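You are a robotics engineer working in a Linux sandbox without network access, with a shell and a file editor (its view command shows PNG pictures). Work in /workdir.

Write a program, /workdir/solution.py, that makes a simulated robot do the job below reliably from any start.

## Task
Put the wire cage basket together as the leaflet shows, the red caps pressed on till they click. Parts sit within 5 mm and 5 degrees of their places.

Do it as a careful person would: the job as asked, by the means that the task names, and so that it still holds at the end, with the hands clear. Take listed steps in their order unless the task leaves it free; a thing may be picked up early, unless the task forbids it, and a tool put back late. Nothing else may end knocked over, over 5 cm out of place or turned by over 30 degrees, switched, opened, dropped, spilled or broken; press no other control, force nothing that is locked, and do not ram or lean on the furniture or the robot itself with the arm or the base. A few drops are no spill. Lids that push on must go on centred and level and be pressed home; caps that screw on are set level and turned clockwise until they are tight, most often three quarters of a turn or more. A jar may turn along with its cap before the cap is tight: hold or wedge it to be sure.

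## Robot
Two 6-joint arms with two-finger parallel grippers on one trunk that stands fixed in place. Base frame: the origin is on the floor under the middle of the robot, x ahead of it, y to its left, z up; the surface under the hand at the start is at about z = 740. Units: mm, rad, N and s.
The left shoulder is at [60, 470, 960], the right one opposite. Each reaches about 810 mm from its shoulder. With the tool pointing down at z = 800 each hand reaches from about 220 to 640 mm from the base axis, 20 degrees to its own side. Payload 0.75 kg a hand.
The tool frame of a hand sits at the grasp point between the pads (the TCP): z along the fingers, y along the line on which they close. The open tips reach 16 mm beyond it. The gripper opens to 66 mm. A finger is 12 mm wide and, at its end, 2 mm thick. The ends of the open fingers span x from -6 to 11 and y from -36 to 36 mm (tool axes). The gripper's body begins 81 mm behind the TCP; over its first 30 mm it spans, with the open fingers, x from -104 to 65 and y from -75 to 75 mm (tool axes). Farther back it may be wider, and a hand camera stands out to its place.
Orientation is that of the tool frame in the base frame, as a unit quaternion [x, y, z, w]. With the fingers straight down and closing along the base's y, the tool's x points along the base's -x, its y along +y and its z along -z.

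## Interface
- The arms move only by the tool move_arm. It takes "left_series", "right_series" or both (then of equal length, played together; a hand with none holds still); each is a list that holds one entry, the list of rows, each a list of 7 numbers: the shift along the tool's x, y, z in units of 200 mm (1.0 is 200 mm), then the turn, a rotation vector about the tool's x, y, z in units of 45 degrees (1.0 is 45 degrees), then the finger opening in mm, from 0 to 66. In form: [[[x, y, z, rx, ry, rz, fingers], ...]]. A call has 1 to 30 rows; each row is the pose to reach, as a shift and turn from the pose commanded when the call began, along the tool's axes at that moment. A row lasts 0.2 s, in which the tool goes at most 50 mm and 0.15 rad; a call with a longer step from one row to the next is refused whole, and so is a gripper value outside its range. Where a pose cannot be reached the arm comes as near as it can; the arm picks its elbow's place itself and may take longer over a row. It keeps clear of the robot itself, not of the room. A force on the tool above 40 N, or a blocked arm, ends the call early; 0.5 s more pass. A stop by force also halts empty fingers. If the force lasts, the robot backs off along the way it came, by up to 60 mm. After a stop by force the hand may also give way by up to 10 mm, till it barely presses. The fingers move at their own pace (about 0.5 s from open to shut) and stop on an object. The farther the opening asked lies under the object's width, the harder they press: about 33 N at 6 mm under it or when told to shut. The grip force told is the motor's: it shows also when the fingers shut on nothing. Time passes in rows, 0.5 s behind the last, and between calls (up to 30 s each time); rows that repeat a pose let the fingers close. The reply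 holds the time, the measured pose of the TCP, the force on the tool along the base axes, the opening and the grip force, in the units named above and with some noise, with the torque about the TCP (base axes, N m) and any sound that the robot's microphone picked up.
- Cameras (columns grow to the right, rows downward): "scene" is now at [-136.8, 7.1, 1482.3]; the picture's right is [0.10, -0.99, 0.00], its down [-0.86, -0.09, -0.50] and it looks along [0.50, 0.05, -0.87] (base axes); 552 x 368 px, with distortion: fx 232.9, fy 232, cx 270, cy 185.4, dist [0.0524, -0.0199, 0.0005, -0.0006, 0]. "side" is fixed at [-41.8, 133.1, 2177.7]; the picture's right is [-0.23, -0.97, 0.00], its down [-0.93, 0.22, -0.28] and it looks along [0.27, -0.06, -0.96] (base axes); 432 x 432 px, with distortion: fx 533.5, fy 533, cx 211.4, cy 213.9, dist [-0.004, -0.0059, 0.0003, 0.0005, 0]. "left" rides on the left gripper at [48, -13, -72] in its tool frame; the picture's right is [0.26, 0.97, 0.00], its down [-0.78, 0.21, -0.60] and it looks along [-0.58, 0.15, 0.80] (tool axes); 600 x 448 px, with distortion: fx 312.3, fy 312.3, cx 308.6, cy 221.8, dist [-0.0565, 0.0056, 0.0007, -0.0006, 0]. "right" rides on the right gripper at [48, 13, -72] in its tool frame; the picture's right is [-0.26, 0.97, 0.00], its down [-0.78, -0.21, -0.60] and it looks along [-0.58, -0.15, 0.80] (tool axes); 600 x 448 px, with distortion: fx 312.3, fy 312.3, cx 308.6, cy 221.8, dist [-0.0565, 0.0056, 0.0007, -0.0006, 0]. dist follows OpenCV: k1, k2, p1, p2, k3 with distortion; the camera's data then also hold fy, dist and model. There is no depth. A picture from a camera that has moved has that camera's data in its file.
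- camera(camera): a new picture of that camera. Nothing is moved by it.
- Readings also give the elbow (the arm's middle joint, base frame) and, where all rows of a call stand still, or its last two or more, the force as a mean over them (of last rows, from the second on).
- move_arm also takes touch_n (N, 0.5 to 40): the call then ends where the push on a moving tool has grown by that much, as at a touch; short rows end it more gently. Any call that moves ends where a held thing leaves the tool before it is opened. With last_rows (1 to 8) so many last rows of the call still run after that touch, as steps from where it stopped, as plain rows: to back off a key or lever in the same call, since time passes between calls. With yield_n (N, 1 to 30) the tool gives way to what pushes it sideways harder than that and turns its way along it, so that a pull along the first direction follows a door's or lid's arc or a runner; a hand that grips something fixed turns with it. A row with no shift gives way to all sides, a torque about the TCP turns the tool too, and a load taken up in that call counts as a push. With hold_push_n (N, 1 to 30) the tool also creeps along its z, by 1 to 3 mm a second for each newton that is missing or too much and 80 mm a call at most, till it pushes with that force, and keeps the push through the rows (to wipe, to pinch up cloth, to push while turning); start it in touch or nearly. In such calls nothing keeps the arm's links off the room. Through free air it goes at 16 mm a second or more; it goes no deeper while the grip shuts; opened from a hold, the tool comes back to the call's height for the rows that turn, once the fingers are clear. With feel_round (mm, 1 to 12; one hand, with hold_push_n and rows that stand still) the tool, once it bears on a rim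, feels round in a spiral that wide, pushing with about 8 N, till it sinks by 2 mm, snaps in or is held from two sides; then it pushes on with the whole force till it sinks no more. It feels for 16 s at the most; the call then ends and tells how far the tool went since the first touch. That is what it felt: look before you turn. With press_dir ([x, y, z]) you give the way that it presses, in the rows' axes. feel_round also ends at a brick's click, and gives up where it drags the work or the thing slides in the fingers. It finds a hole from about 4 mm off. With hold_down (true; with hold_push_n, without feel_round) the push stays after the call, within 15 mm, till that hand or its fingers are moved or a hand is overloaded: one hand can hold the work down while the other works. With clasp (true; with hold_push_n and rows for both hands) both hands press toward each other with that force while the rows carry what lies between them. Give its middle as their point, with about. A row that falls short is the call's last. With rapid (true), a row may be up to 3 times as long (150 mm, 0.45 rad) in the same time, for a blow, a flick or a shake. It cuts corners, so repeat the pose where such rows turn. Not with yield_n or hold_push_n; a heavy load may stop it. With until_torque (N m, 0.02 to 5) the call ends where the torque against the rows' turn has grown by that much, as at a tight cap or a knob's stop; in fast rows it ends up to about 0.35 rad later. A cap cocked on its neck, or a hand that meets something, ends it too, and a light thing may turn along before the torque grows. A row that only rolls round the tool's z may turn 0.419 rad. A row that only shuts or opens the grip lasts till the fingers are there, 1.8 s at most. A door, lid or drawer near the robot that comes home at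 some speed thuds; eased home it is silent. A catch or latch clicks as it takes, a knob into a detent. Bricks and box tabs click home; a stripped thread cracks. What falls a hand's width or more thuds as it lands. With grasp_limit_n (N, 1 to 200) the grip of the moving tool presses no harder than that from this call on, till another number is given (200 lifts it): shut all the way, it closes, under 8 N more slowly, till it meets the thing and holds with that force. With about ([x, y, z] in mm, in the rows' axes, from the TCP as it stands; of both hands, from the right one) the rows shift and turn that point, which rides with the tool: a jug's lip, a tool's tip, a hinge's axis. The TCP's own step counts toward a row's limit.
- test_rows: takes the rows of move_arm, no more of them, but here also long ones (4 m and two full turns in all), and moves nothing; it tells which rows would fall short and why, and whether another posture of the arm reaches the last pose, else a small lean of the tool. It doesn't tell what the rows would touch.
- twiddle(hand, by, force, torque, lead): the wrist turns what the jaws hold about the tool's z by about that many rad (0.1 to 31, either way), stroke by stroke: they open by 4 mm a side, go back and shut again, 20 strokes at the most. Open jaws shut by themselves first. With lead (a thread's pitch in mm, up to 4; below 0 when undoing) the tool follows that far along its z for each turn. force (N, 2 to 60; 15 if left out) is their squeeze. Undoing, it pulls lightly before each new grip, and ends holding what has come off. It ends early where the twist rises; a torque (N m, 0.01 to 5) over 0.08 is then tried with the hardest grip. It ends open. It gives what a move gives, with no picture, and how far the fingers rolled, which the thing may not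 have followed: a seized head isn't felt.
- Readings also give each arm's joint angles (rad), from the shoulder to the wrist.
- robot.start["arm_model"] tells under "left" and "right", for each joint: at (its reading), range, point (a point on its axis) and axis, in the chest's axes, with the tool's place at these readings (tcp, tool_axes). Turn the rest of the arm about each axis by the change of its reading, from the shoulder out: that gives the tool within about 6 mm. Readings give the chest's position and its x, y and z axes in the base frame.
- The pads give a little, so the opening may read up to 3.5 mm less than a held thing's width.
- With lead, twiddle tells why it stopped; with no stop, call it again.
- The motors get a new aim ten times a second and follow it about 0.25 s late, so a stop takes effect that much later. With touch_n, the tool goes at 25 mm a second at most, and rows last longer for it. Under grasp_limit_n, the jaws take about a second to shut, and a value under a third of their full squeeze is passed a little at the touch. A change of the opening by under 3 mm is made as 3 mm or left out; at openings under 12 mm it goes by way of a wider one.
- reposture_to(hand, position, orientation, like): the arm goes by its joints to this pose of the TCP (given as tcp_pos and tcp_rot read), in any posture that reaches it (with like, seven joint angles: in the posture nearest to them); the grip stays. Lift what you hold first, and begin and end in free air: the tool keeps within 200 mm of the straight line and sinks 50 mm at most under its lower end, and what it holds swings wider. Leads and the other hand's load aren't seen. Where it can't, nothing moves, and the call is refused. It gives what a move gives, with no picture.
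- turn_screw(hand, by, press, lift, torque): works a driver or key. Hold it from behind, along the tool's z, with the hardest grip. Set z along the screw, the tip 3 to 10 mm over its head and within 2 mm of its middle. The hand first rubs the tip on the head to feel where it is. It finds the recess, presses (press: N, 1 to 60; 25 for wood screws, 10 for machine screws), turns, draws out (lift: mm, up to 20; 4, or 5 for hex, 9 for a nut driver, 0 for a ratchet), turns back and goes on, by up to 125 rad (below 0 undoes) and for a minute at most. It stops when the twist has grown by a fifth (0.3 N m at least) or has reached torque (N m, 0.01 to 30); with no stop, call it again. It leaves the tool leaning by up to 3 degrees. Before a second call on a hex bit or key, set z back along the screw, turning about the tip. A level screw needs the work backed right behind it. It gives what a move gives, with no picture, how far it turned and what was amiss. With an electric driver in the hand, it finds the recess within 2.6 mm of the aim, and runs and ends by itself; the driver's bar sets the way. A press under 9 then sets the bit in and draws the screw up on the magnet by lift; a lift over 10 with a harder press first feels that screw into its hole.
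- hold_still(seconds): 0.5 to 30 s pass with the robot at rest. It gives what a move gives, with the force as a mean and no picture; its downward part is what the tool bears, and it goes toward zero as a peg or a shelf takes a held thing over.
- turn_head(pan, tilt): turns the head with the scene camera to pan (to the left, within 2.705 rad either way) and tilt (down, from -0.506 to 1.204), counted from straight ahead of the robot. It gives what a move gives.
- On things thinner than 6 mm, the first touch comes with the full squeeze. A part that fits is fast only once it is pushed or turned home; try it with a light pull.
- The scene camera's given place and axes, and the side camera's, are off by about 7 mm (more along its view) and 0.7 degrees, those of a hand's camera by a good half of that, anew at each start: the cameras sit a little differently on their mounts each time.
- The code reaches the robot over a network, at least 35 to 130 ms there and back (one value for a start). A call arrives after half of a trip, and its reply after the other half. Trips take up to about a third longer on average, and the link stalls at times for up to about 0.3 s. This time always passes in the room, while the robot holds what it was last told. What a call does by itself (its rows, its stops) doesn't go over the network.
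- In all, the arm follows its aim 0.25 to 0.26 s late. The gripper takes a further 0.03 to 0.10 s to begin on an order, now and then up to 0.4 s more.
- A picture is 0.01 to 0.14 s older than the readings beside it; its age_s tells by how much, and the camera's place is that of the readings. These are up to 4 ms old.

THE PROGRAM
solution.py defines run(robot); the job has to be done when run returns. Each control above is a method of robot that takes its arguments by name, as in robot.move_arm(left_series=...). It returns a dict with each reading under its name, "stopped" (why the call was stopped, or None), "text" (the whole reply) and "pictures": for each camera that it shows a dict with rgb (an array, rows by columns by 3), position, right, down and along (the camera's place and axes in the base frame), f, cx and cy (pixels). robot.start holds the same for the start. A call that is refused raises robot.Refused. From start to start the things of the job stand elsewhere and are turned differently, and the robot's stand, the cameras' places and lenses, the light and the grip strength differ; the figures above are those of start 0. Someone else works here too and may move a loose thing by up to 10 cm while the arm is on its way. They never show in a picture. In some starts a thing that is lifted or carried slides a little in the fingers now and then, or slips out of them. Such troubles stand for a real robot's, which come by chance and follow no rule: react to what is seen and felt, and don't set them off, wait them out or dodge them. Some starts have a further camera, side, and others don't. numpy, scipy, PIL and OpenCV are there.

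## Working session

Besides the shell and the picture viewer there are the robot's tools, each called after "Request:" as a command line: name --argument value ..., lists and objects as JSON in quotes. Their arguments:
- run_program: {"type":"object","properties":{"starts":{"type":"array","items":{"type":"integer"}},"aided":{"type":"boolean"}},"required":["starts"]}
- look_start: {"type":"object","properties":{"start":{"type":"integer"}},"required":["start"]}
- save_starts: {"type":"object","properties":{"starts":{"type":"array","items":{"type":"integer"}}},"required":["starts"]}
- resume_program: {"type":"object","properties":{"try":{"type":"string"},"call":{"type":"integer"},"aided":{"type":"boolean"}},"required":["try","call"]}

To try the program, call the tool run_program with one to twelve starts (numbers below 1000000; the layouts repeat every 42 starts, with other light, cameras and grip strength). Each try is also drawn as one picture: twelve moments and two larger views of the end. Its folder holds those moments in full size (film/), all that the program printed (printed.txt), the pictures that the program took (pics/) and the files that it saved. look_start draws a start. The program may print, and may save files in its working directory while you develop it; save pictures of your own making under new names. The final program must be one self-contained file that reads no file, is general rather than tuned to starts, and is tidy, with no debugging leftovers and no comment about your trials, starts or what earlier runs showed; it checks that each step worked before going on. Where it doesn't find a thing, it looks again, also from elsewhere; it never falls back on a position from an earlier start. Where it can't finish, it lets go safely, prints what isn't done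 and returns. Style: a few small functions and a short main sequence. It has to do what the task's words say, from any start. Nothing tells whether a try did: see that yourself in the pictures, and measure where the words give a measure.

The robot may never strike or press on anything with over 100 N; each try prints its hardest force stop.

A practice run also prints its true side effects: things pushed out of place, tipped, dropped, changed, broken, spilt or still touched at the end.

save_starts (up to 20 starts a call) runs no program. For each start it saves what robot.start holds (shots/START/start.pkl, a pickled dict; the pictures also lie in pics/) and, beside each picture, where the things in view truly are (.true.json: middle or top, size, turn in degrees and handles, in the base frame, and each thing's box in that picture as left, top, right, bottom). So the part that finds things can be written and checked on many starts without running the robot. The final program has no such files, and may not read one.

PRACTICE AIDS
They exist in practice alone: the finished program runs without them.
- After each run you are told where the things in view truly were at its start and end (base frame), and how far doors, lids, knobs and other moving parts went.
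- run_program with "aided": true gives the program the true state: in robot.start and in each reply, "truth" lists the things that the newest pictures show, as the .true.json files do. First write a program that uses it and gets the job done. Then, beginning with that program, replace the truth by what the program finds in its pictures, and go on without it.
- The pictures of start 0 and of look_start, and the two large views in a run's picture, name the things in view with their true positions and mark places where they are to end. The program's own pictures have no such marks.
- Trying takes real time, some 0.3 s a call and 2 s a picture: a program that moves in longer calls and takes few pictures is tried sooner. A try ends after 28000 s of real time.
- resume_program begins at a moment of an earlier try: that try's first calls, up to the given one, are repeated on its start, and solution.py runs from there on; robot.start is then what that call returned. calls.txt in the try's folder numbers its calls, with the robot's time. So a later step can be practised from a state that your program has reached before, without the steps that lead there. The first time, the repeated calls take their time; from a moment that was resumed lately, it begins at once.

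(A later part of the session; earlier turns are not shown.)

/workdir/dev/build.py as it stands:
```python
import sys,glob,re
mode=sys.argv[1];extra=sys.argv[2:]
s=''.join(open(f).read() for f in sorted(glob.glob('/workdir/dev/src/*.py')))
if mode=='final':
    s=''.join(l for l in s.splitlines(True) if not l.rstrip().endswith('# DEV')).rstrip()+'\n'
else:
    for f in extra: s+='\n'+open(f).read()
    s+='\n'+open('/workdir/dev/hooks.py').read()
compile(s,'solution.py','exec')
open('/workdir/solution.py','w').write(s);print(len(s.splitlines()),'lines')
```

```bash
cd /workdir/dev; python3 build.py final; python3 s2.py 028; grep -h -B3 centred ../runs/028*/log.txt | grep -v look | cut -c1-130
```

```text
1981 lines
start219  p. p. p. p. d. s. sH~316. l. l. c. c. c. c. DONE END 549 1099s cpu263
start220  p. pH. p. p. dH. sH. s(321c5sh). lH. l. c. c. c. c. DONE END 588 1167s cpu249
start221  pH(71c5po). p. p. p. d. s. sH. l. l. c(434c5ca). c. c. c. DONE END 553 1141s cpu268
start222  pH. p. p. p. d. s. sH. l. l(399c5lo)[399 long panel has slid in the fingers][407 hunt [23.2 22.7] [10, 24, 33]][407 FOUND long panel [-0.1 -0.   1. ] est-true [-2.4  7.4 -0.5] yaw -93.0 tilt 3][412 hunt [24.8 24.5] [3, 25, 38, 18, 36]][412 FOUND long panel [-0.1  0.   1. ] est-true [-2.8  5.2  1.9] yaw -94.0 tilt 4]. c. c. c. c. DONE END 583 1207s cpu285
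start223  pH. p. p. p~191(199c11po)[200 post has slid in the fingers]. d. s. sH. l. l. c. cR c. c. c. DONE END 608 1220s cpu297
start224  p. pH. p. pH. d. sH(274c10sh)[274 short panel has slid in the fingers][282 hunt [24.5 23.4] [16, 33, 23]][282 FOUND short panel [ 0. -0.  1.] est-true [-1.5 -2.9  1.9] yaw -82.0 tilt 2][287 hunt [27.5 26.9] [17, 31, 20, 43, 24]][287 FOUND short panel [ 0. -0.  1.] est-true [ 0.5 -0.1  0.4] yaw -82.0 tilt 2]H. s. lHH. l. c~523. cR c. c. c. DONE END 666 1296s cpu268
start225  pH. p. p. p. d. s. s. l. l. c. c. c. c. DONE END 543 1168s cpu296
start226  p. p. p. p. d. sH. s. l. l. c[412 cap is not where it should be] c. c. c. c. DONE END 550 1169s cpu297
start227  p. pH. p. pH. d. s[266 short panel has turned too far in the fingers]H. s. l. l~441. c. c. c. c~593. DONE END 606 1219s cpu269
start228  pH. p. p. p. d. s. sH. l. l. c(459c5ca). cR(492c5ca) c. c. c. DONE END 609 1204s cpu276
start229  p. pH. p. p. d. sH. s. l~363. l. c~444. c. c. c. DONE END 565 1146s cpu263
start230  p. pH. p. p(171c10po)[171 post has slid in the fingers](173c1po)(176c3po)[176 post has slid in the fingers]. d. sH. s. lH. l. c~468. c. c. c. DONE END 584 1215s cpu282
[223 447s]   lower [ 1.4  0.7 -0.5  0.2 -0.4  0. ] [-1.5 39.2 -4.5  4.   8.7 -3.6]
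[224 447s] entered [ 1.6  2.5 -0.6  1.6 -0.5 -0.1] est-true [-2.4  2.  -0.6] yaw 89.0 tilt 0
[225 453s] centred [-0.4  1.  -0.7  0.1 -0.3 -0.2] est-true [-2.1  2.1 -0.6] yaw 89.0 tilt 1
--
[212 406s]   lower [ 2.6 -0.  -0.5 -0.1 -0.2  0.1] [ -0.   12.1   1.9 -15.7  10.6   6.2]
[213 406s] entered [ 2.4  0.5 -0.3  0.3 -0.2  0. ] est-true [ 0.1 -3.  -0.1] yaw -177.0 tilt 0
[214 409s] centred [-0.1  1.   1.   0.4  0.1 -0. ] est-true [-0.6 -3.3  0.2] yaw -177.0 tilt 0
--
[239 436s]   lower [-1.4  0.7  1.5 -0.2 -0.2  0.1] [ 2.4  8.7  8.7  1.2 -1.5  0.3]
[240 436s] entered [-1.7  1.   1.9 -0.  -0.4  0. ] est-true [-4.8  4.9 -0.1] yaw -179.0 tilt 0
[242 442s] centred [ 0.7  0.3 -0.7 -0.1  0.2 -0.2] est-true [-4.7  5.5 -0.6] yaw -179.0 tilt 0
```

```bash
cd /workdir/dev; python3 build.py dev
```

```text
2076 lines
```

Request:
run_program --starts '[231,232,233,234,235,236,237,238,239,243,244,245]' --aided true

```text
start 231: the program ran to its end; ended at 1256 s after 600 calls; force stops 0; side effects: none; picture: runs/029_start231/film.png
truly, at the start (base frame, mm): basket deck middle [443.0, 26.0, 774.0], turned 8.0 degrees; corner post middle [580.0, -277.0, 825.0], turned -96.0 degrees; corner post middle [572.0, -348.0, 825.0], turned -96.0 degrees; corner post middle [501.0, -268.0, 825.0], turned -96.0 degrees; corner post middle [493.0, -340.0, 825.0], turned -96.0 degrees; long wire panel middle [573.0, 314.0, 813.0], turned -90.0 degrees; long wire panel middle [508.0, 313.0, 813.0], turned -90.0 degrees; short wire panel middle [443.0, 313.0, 813.0], turned -90.0 degrees; short wire panel middle [378.0, 312.0, 813.0], turned -90.0 degrees; low wire divider middle [312.0, 312.0, 800.0], turned -90.0 degrees; post cap middle [368.0, -192.0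, 749.0], turned 24.0 degrees; post cap middle [332.0, -398.0, 749.0], turned -143.0 degrees; post cap middle [497.0, -468.0, 749.0], turned -44.0 degrees; post cap middle [635.0, -449.0, 749.0], turned 129.0 degrees; panel rack middle [442.0, 313.0, 765.0], turned -90.0 degrees
truly, at the end (base frame, mm): basket deck middle [443.0, 26.0, 774.0], turned 8.0 degrees; corner post middle [303.0, 94.0, 827.0], turned -82.0 degrees; corner post middle [582.0, -43.0, 827.0], turned -172.0 degrees; corner post middle [329.0, -80.0, 827.0], turned -172.0 degrees; corner post middle [556.0, 131.0, 827.0], turned 8.0 degrees; long wire panel middle [429.0, 113.0, 833.0], turned 8.0 degrees; long wire panel middle [455.0, -62.0, 833.0], turned -172.0 degrees; short wire panel middle [569.0, 45.0, 833.0], turned -82.0 degrees; short wire panel middle [316.0, 7.0, 833.0], turned -82.0 degrees; low wire divider middle [444.0, 27.0, 820.0], turned 98.0 degrees; post cap middle [556.0, 131.0, 906.0], turned 135.0 degrees; post cap middle [329.0, -80.0, 906.0], turned 167.0 degrees; post cap middle [303.0, 94.0, 906.0], turned -76.0 degrees; post cap middle [582.0, -43.0, 906.0], turned 159.0 degrees; light switch rocker middle [836.0, 300.0, 1243.0], turned to 7.0 degrees (shut -7.0, open 7.0)
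truly, parts that move: light switch rocker turns from -7 (shut) to 7 (open) degrees: 7 at the start, 7 to 7 on the way, 7 at the end

start 232: the program ran to its end; ended at 1199 s after 607 calls; force stops 0; side effects: none; picture: runs/029_start232/film.png
truly, at the start (base frame, mm): basket deck middle [522.0, 142.0, 774.0], turned -95.0 degrees; corner post middle [660.0, -193.0, 825.0], turned -120.0 degrees; corner post middle [624.0, -255.0, 825.0], turned -120.0 degrees; corner post middle [591.0, -153.0, 825.0], turned -120.0 degrees; corner post middle [555.0, -216.0, 825.0], turned -120.0 degrees; long wire panel middle [637.0, 476.0, 813.0], turned -85.0 degrees; long wire panel middle [572.0, 471.0, 813.0], turned -85.0 degrees; short wire panel middle [508.0, 466.0, 813.0], turned -85.0 degrees; short wire panel middle [443.0, 460.0, 813.0], turned -85.0 degrees; low wire divider middle [378.0, 455.0, 800.0], turned -85.0 degrees; post cap middle [375.0, -103.0, 749.0], turned -12.0 degrees; post cap middle [358.0, 36.0, 749.0], turned -13.0 degrees; post cap middle [448.0, -80.0, 749.0], turned 71.0 degrees; post cap middle [413.0, -174.0, 749.0], turned 12.0 degrees; panel rack middle [507.0, 466.0, 765.0], turned -85.0 degrees; post stand middle [608.0, -204.0, 755.0], turned -120.0 degrees
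truly, at the end (base frame, mm): basket deck middle [522.0, 142.0, 774.0], turned -95.0 degrees; corner post middle [445.0, 277.0, 827.0], turned -95.0 degrees; corner post middle [620.0, 262.0, 827.0], turned -6.0 degrees; corner post middle [424.0, 22.0, 827.0], turned -95.0 degrees; corner post middle [599.0, 7.0, 827.0], turned -5.0 degrees; long wire panel middle [435.0, 150.0, 833.0], turned -95.0 degrees; long wire panel middle [609.0, 134.0, 833.0], turned -95.0 degrees; short wire panel middle [510.0, 14.0, 833.0], turned -5.0 degrees; short wire panel middle [532.0, 270.0, 833.0], turned -4.0 degrees; low wire divider middle [520.0, 140.0, 820.0], turned 175.0 degrees; post cap middle [445.0, 277.0, 906.0], turned -87.0 degrees; post cap middle [620.0, 262.0, 906.0], turned -114.0 degrees; post cap middle [599.0, 7.0, 906.0], turned 108.0 degrees; post cap middle [424.0, 22.0, 906.0], turned 20.0 degrees; light switch rocker middle [886.0, 450.0, 1243.0], turned to 7.0 degrees (shut -7.0, open 7.0)
truly, parts that move: light switch rocker turns from -7 (shut) to 7 (open) degrees: 7 at the start, 7 to 7 on the way, 7 at the end

start 233: the program ran to its end; ended at 1160 s after 557 calls; force stops 0; side effects: none; picture: runs/029_start233/film.png
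truly, at the start (base frame, mm): basket deck middle [481.0, -3.0, 774.0], turned -91.0 degrees; corner post middle [585.0, -227.0, 825.0], turned -101.0 degrees; corner post middle [572.0, -298.0, 825.0], turned -101.0 degrees; corner post middle [507.0, -212.0, 825.0], turned -101.0 degrees; corner post middle [493.0, -283.0, 825.0], turned -101.0 degrees; long wire panel middle [580.0, 357.0, 813.0], turned -82.0 degrees; long wire panel middle [516.0, 347.0, 813.0], turned -82.0 degrees; short wire panel middle [451.0, 338.0, 813.0], turned -82.0 degrees; short wire panel middle [387.0, 329.0, 813.0], turned -82.0 degrees; low wire divider middle [322.0, 319.0, 800.0], turned -82.0 degrees; post cap middle [316.0, 128.0, 749.0], turned 27.0 degrees; post cap middle [325.0, -51.0, 749.0], turned 80.0 degrees; post cap middle [334.0, -339.0, 749.0], turned -83.0 degrees; post cap middle [411.0, -203.0, 749.0], turned 170.0 degrees; panel rack middle [450.0, 338.0, 765.0], turned -82.0 degrees; leaflet middle [728.0, 22.0, 873.0], turned -90.0 degrees
truly, at the end (base frame, mm): basket deck middle [481.0, -3.0, 774.0], turned -91.0 degrees; corner post middle [390.0, -129.0, 827.0], turned -92.0 degrees; corner post middle [572.0, 122.0, 827.0], turned -1.0 degrees; corner post middle [397.0, 127.0, 827.0], turned -91.0 degrees; corner post middle [566.0, -134.0, 827.0], turned 179.0 degrees; long wire panel middle [394.0, -2.0, 833.0], turned -92.0 degrees; long wire panel middle [570.0, -7.0, 833.0], turned -91.0 degrees; short wire panel middle [484.0, 124.0, 833.0], turned 179.0 degrees; short wire panel middle [477.0, -132.0, 833.0], turned 179.0 degrees; low wire divider middle [482.0, -3.0, 820.0], turned 179.0 degrees; post cap middle [397.0, 127.0,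 906.0], turned 120.0 degrees; post cap middle [572.0, 122.0, 906.0], turned 30.0 degrees; post cap middle [390.0, -129.0, 906.0], turned 25.0 degrees; post cap middle [566.0, -134.0, 906.0], turned 165.0 degrees; light switch rocker middle [836.0, 350.0, 1243.0], turned to 7.0 degrees (shut -7.0, open 7.0)
truly, parts that move: light switch rocker turns from -7 (shut) to 7 (open) degrees: 7 at the start, 7 to 7 on the way, 7 at the end

start 234: the program ran to its end; ended at 1308 s after 641 calls; force stops 0; side effects: none; picture: runs/029_start234/film.png
truly, at the start (base frame, mm): basket deck middle [506.0, 95.0, 774.0], turned -94.0 degrees; corner post middle [583.0, -149.0, 825.0], turned -96.0 degrees; corner post middle [575.0, -221.0, 825.0], turned -96.0 degrees; corner post middle [503.0, -140.0, 825.0], turned -96.0 degrees; corner post middle [495.0, -212.0, 825.0], turned -96.0 degrees; long wire panel middle [604.0, 417.0, 813.0], turned -92.0 degrees; long wire panel middle [539.0, 419.0, 813.0], turned -92.0 degrees; short wire panel middle [474.0, 421.0, 813.0], turned -92.0 degrees; short wire panel middle [409.0, 423.0, 813.0], turned -92.0 degrees; low wire divider middle [344.0, 426.0, 800.0], turned -92.0 degrees; post cap middle [372.0, -214.0, 749.0], turned 141.0 degrees; post cap middle [323.0, 175.0, 749.0], turned -143.0 degrees; post cap middle [350.0, -148.0, 749.0], turned 149.0 degrees; post cap middle [340.0, -51.0, 749.0], turned 161.0 degrees; post stand middle [539.0, -180.0, 755.0], turned -96.0 degrees; panel rack middle [473.0, 421.0, 765.0], turned -92.0 degrees
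truly, at the end (base frame, mm): basket deck middle [506.0, 95.0, 774.0], turned -94.0 degrees; corner post middle [409.0, -26.0, 827.0], turned -94.0 degrees; corner post middle [603.0, 217.0, 827.0], turned -4.0 degrees; corner post middle [428.0, 230.0, 827.0], turned -4.0 degrees; corner post middle [585.0, -38.0, 827.0], turned 176.0 degrees; long wire panel middle [594.0, 88.0, 833.0], turned -94.0 degrees; long wire panel middle [418.0, 103.0, 833.0], turned 86.0 degrees; short wire panel middle [497.0, -33.0, 833.0], turned 176.0 degrees; short wire panel middle [516.0, 223.0, 833.0], turned -4.0 degrees; low wire divider middle [504.0, 94.0, 820.0], turned 176.0 degrees; post cap middle [409.0, -26.0, 906.0], turned 4.0 degrees; post cap middle [428.0, 230.0, 906.0], turned -167.0 degrees; post cap middle [585.0, -38.0, 906.0], turned 104.0 degrees; post cap middle [603.0, 217.0, 906.0], turned 147.0 degrees; light switch rocker middle [835.0, 400.0, 1243.0], turned to 7.0 degrees (shut -7.0, open 7.0)
truly, parts that move: light switch rocker turns from -7 (shut) to 7 (open) degrees: 7 at the start, 7 to 7 on the way, 7 at the end

start 235: the program ran to its end; ended at 1217 s after 601 calls; force stops 0; side effects: none; picture: runs/029_start235/film.png
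truly, at the start (base frame, mm): basket deck middle [494.0, -42.0, 774.0], turned -95.0 degrees; corner post middle [580.0, -253.0, 825.0], turned -90.0 degrees; corner post middle [580.0, -325.0, 825.0], turned -90.0 degrees; corner post middle [500.0, -253.0, 825.0], turned -90.0 degrees; corner post middle [500.0, -325.0, 825.0], turned -90.0 degrees; long wire panel middle [583.0, 280.0, 813.0], turned -92.0 degrees; long wire panel middle [519.0, 282.0, 813.0], turned -92.0 degrees; short wire panel middle [454.0, 285.0, 813.0], turned -92.0 degrees; short wire panel middle [389.0, 287.0, 813.0], turned -92.0 degrees; low wire divider middle [323.0, 290.0, 800.0], turned -92.0 degrees; post cap middle [414.0, -275.0, 749.0], turned -82.0 degrees; post cap middle [312.0, -259.0, 749.0], turned 90.0 degrees; post cap middle [392.0, -458.0, 749.0], turned -24.0 degrees; post cap middle [319.0, -157.0, 749.0], turned -151.0 degrees; post stand middle [540.0, -289.0, 755.0], turned -90.0 degrees; leaflet middle [745.0, -71.0, 873.0], turned -90.0 degrees
truly, at the end (base frame, mm): basket deck middle [494.0, -42.0, 774.0], turned -95.0 degrees; corner post middle [416.0, 93.0, 827.0], turned -94.0 degrees; corner post middle [592.0, 79.0, 827.0], turned -4.0 degrees; corner post middle [396.0, -162.0, 827.0], turned -95.0 degrees; corner post middle [571.0, -176.0, 827.0], turned 175.0 degrees; long wire panel middle [406.0, -35.0, 833.0], turned -95.0 degrees; long wire panel middle [582.0, -50.0, 833.0], turned -95.0 degrees; short wire panel middle [505.0, 86.0, 833.0], turned -5.0 degrees; short wire panel middle [483.0, -170.0, 833.0], turned 176.0 degrees; low wire divider middle [493.0, -43.0, 820.0], turned 175.0 degrees; post cap middle [592.0, 79.0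, 906.0], turned 16.0 degrees; post cap middle [571.0, -176.0, 906.0], turned 22.0 degrees; post cap middle [396.0, -162.0, 906.0], turned 104.0 degrees; post cap middle [416.0, 93.0, 906.0], turned -72.0 degrees; light switch rocker middle [836.0, 300.0, 1243.0], turned to 7.0 degrees (shut -7.0, open 7.0)
truly, parts that move: light switch rocker turns from -7 (shut) to 7 (open) degrees: 7 at the start, 7 to 7 on the way, 7 at the end

start 236: the program ran to its end; ended at 1230 s after 627 calls; force stops 0; side effects: none; picture: runs/029_start236/film.png
truly, at the start (base frame, mm): basket deck middle [554.0, -16.0, 774.0], turned -87.0 degrees; corner post middle [595.0, -326.0, 825.0], turned -94.0 degrees; corner post middle [590.0, -398.0, 825.0], turned -94.0 degrees; corner post middle [515.0, -320.0, 825.0], turned -94.0 degrees; corner post middle [510.0, -392.0, 825.0], turned -94.0 degrees; long wire panel middle [636.0, 284.0, 813.0], turned -96.0 degrees; long wire panel middle [572.0, 291.0, 813.0], turned -96.0 degrees; short wire panel middle [507.0, 299.0, 813.0], turned -96.0 degrees; short wire panel middle [442.0, 306.0, 813.0], turned -96.0 degrees; low wire divider middle [378.0, 313.0, 800.0], turned -96.0 degrees; post cap middle [373.0, -302.0, 749.0], turned 90.0 degrees; post cap middle [756.0, -358.0, 749.0], turned 151.0 degrees; post cap middle [555.0, -224.0, 749.0], turned 9.0 degrees; post cap middle [382.0, -95.0, 749.0], turned 88.0 degrees; panel rack middle [506.0, 299.0, 765.0], turned -96.0 degrees; post stand middle [552.0, -359.0, 755.0], turned -94.0 degrees
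truly, at the end (base frame, mm): basket deck middle [554.0, -16.0, 774.0], turned -87.0 degrees; corner post middle [459.0, 107.0, 827.0], turned -87.0 degrees; corner post middle [636.0, 116.0, 827.0], turned 2.0 degrees; corner post middle [473.0, -148.0, 827.0], turned -88.0 degrees; corner post middle [648.0, -140.0, 827.0], turned -177.0 degrees; long wire panel middle [467.0, -21.0, 833.0], turned -87.0 degrees; long wire panel middle [642.0, -11.0, 833.0], turned -87.0 degrees; short wire panel middle [547.0, 112.0, 833.0], turned 2.0 degrees; short wire panel middle [560.0, -144.0, 833.0], turned -177.0 degrees; low wire divider middle [555.0, -18.0, 820.0], turned -177.0 degrees; post cap middle [459.0, 107.0, 906.0], turned 0.0 degrees; post cap middle [473.0, -148.0, 906.0], turned -131.0 degrees; post cap middle [648.0, -140.0, 906.0], turned -51.0 degrees; post cap middle [636.0, 116.0, 906.0], turned 50.0 degrees
truly, parts that move: light switch rocker turns from -7 (shut) to 7 (open) degrees: 7 at the start, 7 to 7 on the way, 7 at the end

start 237: the program ran to its end; ended at 1166 s after 555 calls; force stops 0; side effects: none; picture: runs/029_start237/film.png
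truly, at the start (base frame, mm): basket deck middle [469.0, 65.0, 774.0], turned -93.0 degrees; corner post middle [588.0, -183.0, 825.0], turned -84.0 degrees; corner post middle [595.0, -255.0, 825.0], turned -84.0 degrees; corner post middle [509.0, -191.0, 825.0], turned -84.0 degrees; corner post middle [516.0, -263.0, 825.0], turned -84.0 degrees; long wire panel middle [575.0, 409.0, 813.0], turned -93.0 degrees; long wire panel middle [510.0, 412.0, 813.0], turned -93.0 degrees; short wire panel middle [445.0, 416.0, 813.0], turned -93.0 degrees; short wire panel middle [380.0, 419.0, 813.0], turned -93.0 degrees; low wire divider middle [315.0, 422.0, 800.0], turned -93.0 degrees; post cap middle [313.0, 80.0, 749.0], turned -166.0 degrees; post cap middle [329.0, -151.0, 749.0], turned 144.0 degrees; post cap middle [428.0, -131.0, 749.0], turned 88.0 degrees; post cap middle [534.0, -360.0, 749.0], turned 29.0 degrees; post stand middle [552.0, -223.0, 755.0], turned -84.0 degrees; panel rack middle [444.0, 416.0, 765.0], turned -93.0 degrees
truly, at the end (base frame, mm): basket deck middle [469.0, 65.0, 774.0], turned -93.0 degrees; corner post middle [375.0, -59.0, 827.0], turned -93.0 degrees; corner post middle [550.0, -67.0, 827.0], turned 177.0 degrees; corner post middle [387.0, 197.0, 827.0], turned -92.0 degrees; corner post middle [563.0, 188.0, 827.0], turned -2.0 degrees; long wire panel middle [381.0, 69.0, 833.0], turned 87.0 degrees; long wire panel middle [557.0, 59.0, 833.0], turned -93.0 degrees; short wire panel middle [463.0, -63.0, 833.0], turned 177.0 degrees; short wire panel middle [474.0, 192.0, 833.0], turned 177.0 degrees; low wire divider middle [468.0, 63.0, 820.0], turned 177.0 degrees; post cap middle [387.0, 197.0, 906.0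], turned -74.0 degrees; post cap middle [563.0, 188.0, 906.0], turned -135.0 degrees; post cap middle [550.0, -67.0, 906.0], turned 82.0 degrees; post cap middle [375.0, -59.0, 906.0], turned 114.0 degrees; light switch rocker middle [836.0, 400.0, 1243.0], turned to 7.0 degrees (shut -7.0, open 7.0)
truly, parts that move: light switch rocker turns from -7 (shut) to 7 (open) degrees: 7 at the start, 7 to 7 on the way, 7 at the end

start 238: the program ran to its end; ended at 1171 s after 558 calls; force stops 0; side effects: none; picture: runs/029_start238/film.png
truly, at the start (base frame, mm): basket deck middle [452.0, -105.0, 774.0], turned -90.0 degrees; corner post middle [469.0, -325.0, 825.0], turned -93.0 degrees; corner post middle [465.0, -397.0, 825.0], turned -93.0 degrees; corner post middle [389.0, -321.0, 825.0], turned -93.0 degrees; corner post middle [385.0, -393.0, 825.0], turned -93.0 degrees; long wire panel middle [599.0, 251.0, 813.0], turned -96.0 degrees; long wire panel middle [534.0, 258.0, 813.0], turned -96.0 degrees; short wire panel middle [470.0, 265.0, 813.0], turned -96.0 degrees; short wire panel middle [405.0, 272.0, 813.0], turned -96.0 degrees; low wire divider middle [340.0, 279.0, 800.0], turned -96.0 degrees; post cap middle [292.0, -121.0, 749.0], turned -46.0 degrees; post cap middle [416.0, -470.0, 749.0], turned -180.0 degrees; post cap middle [716.0, -380.0, 749.0], turned -9.0 degrees; post cap middle [317.0, -303.0, 749.0], turned 140.0 degrees; panel rack middle [469.0, 265.0, 765.0], turned -96.0 degrees; post stand middle [427.0, -359.0, 755.0], turned -93.0 degrees
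truly, at the end (base frame, mm): basket deck middle [452.0, -105.0, 774.0], turned -90.0 degrees; corner post middle [363.0, -232.0, 827.0], turned -89.0 degrees; corner post middle [541.0, 23.0, 827.0], turned -90.0 degrees; corner post middle [364.0, 24.0, 827.0], turned 0.0 degrees; corner post middle [539.0, -233.0, 827.0], turned -90.0 degrees; long wire panel middle [364.0, -105.0, 833.0], turned -91.0 degrees; long wire panel middle [540.0, -105.0, 833.0], turned -90.0 degrees; short wire panel middle [453.0, 23.0, 833.0], turned 180.0 degrees; short wire panel middle [451.0, -232.0, 833.0], turned 180.0 degrees; low wire divider middle [451.0, -103.0, 820.0], turned 180.0 degrees; post cap middle [539.0, -233.0, 906.0], turned -90.0 degrees; post cap middle [364.0, 24.0, 906.0], turned 132.0 degrees; post cap middle [541.0, 23.0, 906.0], turned -28.0 degrees; post cap middle [363.0, -232.0, 906.0], turned -6.0 degrees; light switch rocker middle [835.0, 250.0, 1243.0], turned to 7.0 degrees (shut -7.0, open 7.0)
truly, parts that move: light switch rocker turns from -7 (shut) to 7 (open) degrees: 7 at the start, 7 to 7 on the way, 7 at the end

start 239: the program ran to its end; ended at 1216 s after 575 calls; force stops 0; side effects: none; picture: runs/029_start239/film.png
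truly, at the start (base frame, mm): basket deck middle [430.0, 125.0, 774.0], turned -90.0 degrees; corner post middle [488.0, -138.0, 825.0], turned -87.0 degrees; corner post middle [492.0, -210.0, 825.0], turned -87.0 degrees; corner post middle [408.0, -142.0, 825.0], turned -87.0 degrees; corner post middle [412.0, -213.0, 825.0], turned -87.0 degrees; long wire panel middle [546.0, 433.0, 813.0], turned -88.0 degrees; long wire panel middle [481.0, 430.0, 813.0], turned -88.0 degrees; short wire panel middle [416.0, 427.0, 813.0], turned -88.0 degrees; short wire panel middle [351.0, 424.0, 813.0], turned -88.0 degrees; low wire divider middle [286.0, 422.0, 800.0], turned -88.0 degrees; post cap middle [602.0, -237.0, 749.0], turned 154.0 degrees; post cap middle [347.0, -144.0, 749.0], turned 94.0 degrees; post cap middle [426.0, -304.0, 749.0], turned 147.0 degrees; post cap middle [270.0, -13.0, 749.0], turned -93.0 degrees; panel rack middle [415.0, 427.0, 765.0], turned -88.0 degrees; post stand middle [450.0, -176.0, 755.0], turned -87.0 degrees
truly, at the end (base frame, mm): basket deck middle [430.0, 125.0, 774.0], turned -90.0 degrees; corner post middle [342.0, 253.0, 827.0], turned 180.0 degrees; corner post middle [342.0, -3.0, 827.0], turned -90.0 degrees; corner post middle [518.0, 253.0, 827.0], turned -1.0 degrees; corner post middle [518.0, -3.0, 827.0], turned -179.0 degrees; long wire panel middle [518.0, 125.0, 833.0], turned -90.0 degrees; long wire panel middle [342.0, 124.0, 833.0], turned -90.0 degrees; short wire panel middle [431.0, 253.0, 833.0], turned -180.0 degrees; short wire panel middle [430.0, -4.0, 833.0], turned -180.0 degrees; low wire divider middle [429.0, 124.0, 820.0], turned -180.0 degrees; post cap middle [342.0, -3.0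, 906.0], turned -179.0 degrees; post cap middle [342.0, 253.0, 906.0], turned 23.0 degrees; post cap middle [518.0, -3.0, 906.0], turned 131.0 degrees; post cap middle [518.0, 253.0, 906.0], turned -10.0 degrees; light switch rocker middle [785.0, 450.0, 1243.0], turned to 7.0 degrees (shut -7.0, open 7.0)
truly, parts that move: light switch rocker turns from -7 (shut) to 7 (open) degrees: 7 at the start, 7 to 7 on the way, 7 at the end

start 243: the program ran to its end; ended at 1121 s after 578 calls; force stops 0; side effects: none; picture: runs/029_start243/film.png
truly, at the start (base frame, mm): basket deck middle [493.0, -105.0, 774.0], turned -91.0 degrees; corner post middle [568.0, -361.0, 825.0], turned -83.0 degrees; corner post middle [576.0, -432.0, 825.0], turned -83.0 degrees; corner post middle [488.0, -370.0, 825.0], turned -83.0 degrees; corner post middle [497.0, -442.0, 825.0], turned -83.0 degrees; long wire panel middle [599.0, 241.0, 813.0], turned -86.0 degrees; long wire panel middle [534.0, 237.0, 813.0], turned -86.0 degrees; short wire panel middle [469.0, 232.0, 813.0], turned -86.0 degrees; short wire panel middle [404.0, 228.0, 813.0], turned -86.0 degrees; low wire divider middle [339.0, 223.0, 800.0], turned -86.0 degrees; post cap middle [330.0, -39.0, 749.0], turned -102.0 degrees; post cap middle [331.0, -261.0, 749.0], turned 60.0 degrees; post cap middle [719.0, -341.0, 749.0], turned 9.0 degrees; post cap middle [365.0, -407.0, 749.0], turned -142.0 degrees; post stand middle [532.0, -401.0, 755.0], turned -83.0 degrees; panel rack middle [468.0, 232.0, 765.0], turned -86.0 degrees
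truly, at the end (base frame, mm): basket deck middle [493.0, -105.0, 774.0], turned -91.0 degrees; corner post middle [407.0, 24.0, 827.0], turned -92.0 degrees; corner post middle [580.0, -234.0, 827.0], turned 180.0 degrees; corner post middle [404.0, -232.0, 827.0], turned -91.0 degrees; corner post middle [583.0, 22.0, 827.0], turned -1.0 degrees; long wire panel middle [404.0, -104.0, 833.0], turned -90.0 degrees; long wire panel middle [581.0, -107.0, 833.0], turned 89.0 degrees; short wire panel middle [492.0, -233.0, 833.0], turned 179.0 degrees; short wire panel middle [495.0, 23.0, 833.0], turned -1.0 degrees; low wire divider middle [493.0, -103.0, 820.0], turned 179.0 degrees; post cap middle [407.0, 24.0, 906.0], turned -79.0 degrees; post cap middle [583.0, 22.0, 906.0], turned -170.0 degrees; post cap middle [580.0, -234.0, 906.0], turned -78.0 degrees; post cap middle [404.0, -232.0, 906.0], turned -22.0 degrees; light switch rocker middle [836.0, 250.0, 1243.0], turned to 7.0 degrees (shut -7.0, open 7.0)
truly, parts that move: light switch rocker turns from -7 (shut) to 7 (open) degrees: 7 at the start, 7 to 7 on the way, 7 at the end

start 244: the program ran to its end; ended at 1129 s after 565 calls; force stops 0; side effects: none; picture: runs/029_start244/film.png
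truly, at the start (base frame, mm): basket deck middle [451.0, 30.0, 774.0], turned -88.0 degrees; corner post middle [532.0, -250.0, 825.0], turned -106.0 degrees; corner post middle [513.0, -319.0, 825.0], turned -106.0 degrees; corner post middle [455.0, -228.0, 825.0], turned -106.0 degrees; corner post middle [436.0, -298.0, 825.0], turned -106.0 degrees; long wire panel middle [525.0, 342.0, 813.0], turned -92.0 degrees; long wire panel middle [460.0, 345.0, 813.0], turned -92.0 degrees; short wire panel middle [395.0, 347.0, 813.0], turned -92.0 degrees; short wire panel middle [330.0, 349.0, 813.0], turned -92.0 degrees; low wire divider middle [265.0, 351.0, 800.0], turned -92.0 degrees; post cap middle [324.0, -372.0, 749.0], turned -95.0 degrees; post cap middle [306.0, -276.0, 749.0], turned -96.0 degrees; post cap middle [362.0, -177.0, 749.0], turned -122.0 degrees; post cap middle [274.0, -163.0, 749.0], turned 104.0 degrees; panel rack middle [394.0, 347.0, 765.0], turned -92.0 degrees; post stand middle [484.0, -274.0, 755.0], turned -106.0 degrees
truly, at the end (base frame, mm): basket deck middle [451.0, 30.0, 774.0], turned -88.0 degrees; corner post middle [358.0, 154.0, 827.0], turned -88.0 degrees; corner post middle [543.0, -95.0, 827.0], turned -178.0 degrees; corner post middle [534.0, 161.0, 827.0], turned 2.0 degrees; corner post middle [367.0, -102.0, 827.0], turned -88.0 degrees; long wire panel middle [363.0, 26.0, 833.0], turned -88.0 degrees; long wire panel middle [539.0, 32.0, 833.0], turned -88.0 degrees; short wire panel middle [455.0, -99.0, 833.0], turned -178.0 degrees; short wire panel middle [445.0, 158.0, 833.0], turned -178.0 degrees; low wire divider middle [450.0, 30.0, 820.0], turned -178.0 degrees; post cap middle [367.0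, -102.0, 906.0], turned 23.0 degrees; post cap middle [358.0, 154.0, 906.0], turned 179.0 degrees; post cap middle [543.0, -95.0, 906.0], turned -131.0 degrees; post cap middle [534.0, 161.0, 906.0], turned 132.0 degrees; light switch rocker middle [785.0, 350.0, 1243.0], turned to 7.0 degrees (shut -7.0, open 7.0)
truly, parts that move: light switch rocker turns from -7 (shut) to 7 (open) degrees: 7 at the start, 7 to 7 on the way, 7 at the end

start 245: the program ran to its end; ended at 1198 s after 600 calls; force stops 0; side effects: none; picture: runs/029_start245/film.png
truly, at the start (base frame, mm): basket deck middle [515.0, 4.0, 774.0], turned -89.0 degrees; corner post middle [552.0, -236.0, 825.0], turned -89.0 degrees; corner post middle [553.0, -308.0, 825.0], turned -89.0 degrees; corner post middle [472.0, -237.0, 825.0], turned -89.0 degrees; corner post middle [473.0, -309.0, 825.0], turned -89.0 degrees; long wire panel middle [572.0, 329.0, 813.0], turned -88.0 degrees; long wire panel middle [507.0, 327.0, 813.0], turned -88.0 degrees; short wire panel middle [443.0, 325.0, 813.0], turned -88.0 degrees; short wire panel middle [378.0, 322.0, 813.0], turned -88.0 degrees; low wire divider middle [312.0, 320.0, 800.0], turned -88.0 degrees; post cap middle [421.0, -376.0, 749.0], turned 62.0 degrees; post cap middle [359.0, -228.0, 749.0], turned 60.0 degrees; post cap middle [337.0, -368.0, 749.0], turned -124.0 degrees; post cap middle [632.0, -413.0, 749.0], turned 84.0 degrees; post stand middle [512.0, -273.0, 755.0], turned -89.0 degrees; panel rack middle [442.0, 325.0, 765.0], turned -88.0 degrees
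truly, at the end (base frame, mm): basket deck middle [515.0, 4.0, 774.0], turned -89.0 degrees; corner post middle [424.0, 131.0, 827.0], turned -89.0 degrees; corner post middle [605.0, -122.0, 827.0], turned -180.0 degrees; corner post middle [429.0, -125.0, 827.0], turned -90.0 degrees; corner post middle [600.0, 134.0, 827.0], turned 1.0 degrees; long wire panel middle [426.0, 2.0, 833.0], turned -89.0 degrees; long wire panel middle [603.0, 6.0, 833.0], turned -89.0 degrees; short wire panel middle [516.0, -124.0, 833.0], turned -179.0 degrees; short wire panel middle [513.0, 133.0, 833.0], turned -179.0 degrees; low wire divider middle [518.0, 4.0, 820.0], turned -179.0 degrees; post cap middle [424.0, 131.0, 906.0], turned 14.0 degrees; post cap middle [600.0, 134.0, 906.0], turned -16.0 degrees; post cap middle [429.0, -125.0, 906.0], turned -6.0 degrees; post cap middle [605.0, -122.0, 906.0], turned 111.0 degrees; light switch rocker middle [835.0, 300.0, 1243.0], turned to 7.0 degrees (shut -7.0, open 7.0)
truly, parts that move: light switch rocker turns from -7 (shut) to 7 (open) degrees: 7 at the start, 7 to 7 on the way, 7 at the end
```

```bash
cd /workdir/dev; python3 build.py final; python3 s2.py 029 | cut -c1-330; grep -n "note(\|dump(\|truth\|true_of\|DEV\|open(\|pickle\|describe" ../solution.py; grep -c '' ../solution.py; grep -n "#" ../solution.py | grep -v -- "-----" | cut -c1-150
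```

```text
1981 lines
start231  p. pH. p. p. d. s. s. l. l. cR c. c~513. c(533c1ca)[533 cap is not where it should be] c. c. DONE END 600 1256s cpu310
start232  pH. pH. pH. p. d. s~302. s. l. l. c. c~522. c. c. DONE END 607 1199s cpu265
start233  pH. p. p. p. d. s. sH. l. l. c. c. c. c. DONE END 557 1160s cpu273
start234  pH. p. pH. p. d. s. s. l(359c7lo)[359 long panel has slid in the fingers][367 hunt [37.3 36.2] [24, 43, 43]][367 FOUND long panel [-0.3 -0.   0.9] est-true [ 4.6  1.2 -3. ] yaw -84.0 tilt 20][372 hunt [40.6 39.4] [23, 43, 43, 48, 43]][372 FOUND long panel [-0.3 -0.   0.9] est-true [ 4.5 -0.2 -1.9] yaw -84.0 tilt 21](37
start235  pH. p. p. p. d. s. sH. l. l. c. cR c. c. c. DONE END 601 1216s cpu266
start236  p(52c10po)[52 post has slid in the fingers]. pH. p. p. d. sH. s. lH. l~425. c~478[490 cap did not go in]. c. c. c(609c2ca). DONE END 627 1230s cpu260
start237  pH. p. p. p(175c4po). d. s. sH. l. l. c. c. c. c. DONE END 555 1166s cpu271
start238  p. p. p. p. d. s. sH. lH. l. c. c. c. c~546. DONE END 558 1171s cpu276
start239  p. p. p. pH. d. s. s. l. l. c. c~474[482 cap did not go in]. c. c. DONE END 575 1216s cpu313
start243  pH. p. p. p. d. s. sH. lH. l. c. c. c. c. DONE END 578 1121s cpu239
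start244  p. pH. p. p. d. sH. s. l(348c5lo)(353c1lo). l. c. c. c. c. DONE END 565 1128s cpu276
start245  p. pH. p. p. d. sH. s. l. l. cR c. c. c. c. DONE END 600 1198s cpu284
1981
107:ANY, BLACK, DARKER, LIGHTER, RED, WIRE = range(6)   # how the inside of an outline differs from its background
194:PAD = shift(2.5, 0, 7)   # the middle of the pads in the tool frame
258:        self.feet = np.outer(self.bulk[0, 0], (twins <= 4, 0, 0))   # its lower edge's ends; a round thing's centre
313:        lever = abs(x) * np.cos(roll * DEG) * length * height / 30000   # how hard its weight twists it between the pads
661:# A joint rests beyond its command by SAG for each mm of the hand's lever, and short of it, in the way that it last
662:# went, by FRICTION and the share DRAG of its sag.
666:STIFFNESS = np.array([190, 255, 190, 64, 51, 13]) * 1e3   # N mm a radian
974:# For each kind, patches that stand out from what is round them: colour, middle, length, width and rim.
1028:SWEEP = np.array([600, 600, 500, 240, 280, 140])   # about how far each joint moves the hand, mm a radian
1358:            if thing in unsure:   # the stand is nearly square: try it both ways round
1369:WAYS = 12   # directions of edges that are told apart
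1370:FOUND = 0.14   # the score from which a pose is believed
1652:    if arm.span == PLATE:   # so thin an edge is caught only with the fingertips right down
1686:            arm.grip(OPEN)   # it has slid to the fingertips, or out: it sinks back into its holder
1778:    if part.kind is DIVIDER and abs(seat.offset(part)[0]) > 1.5:   # its clips do not guide it lengthwise
```

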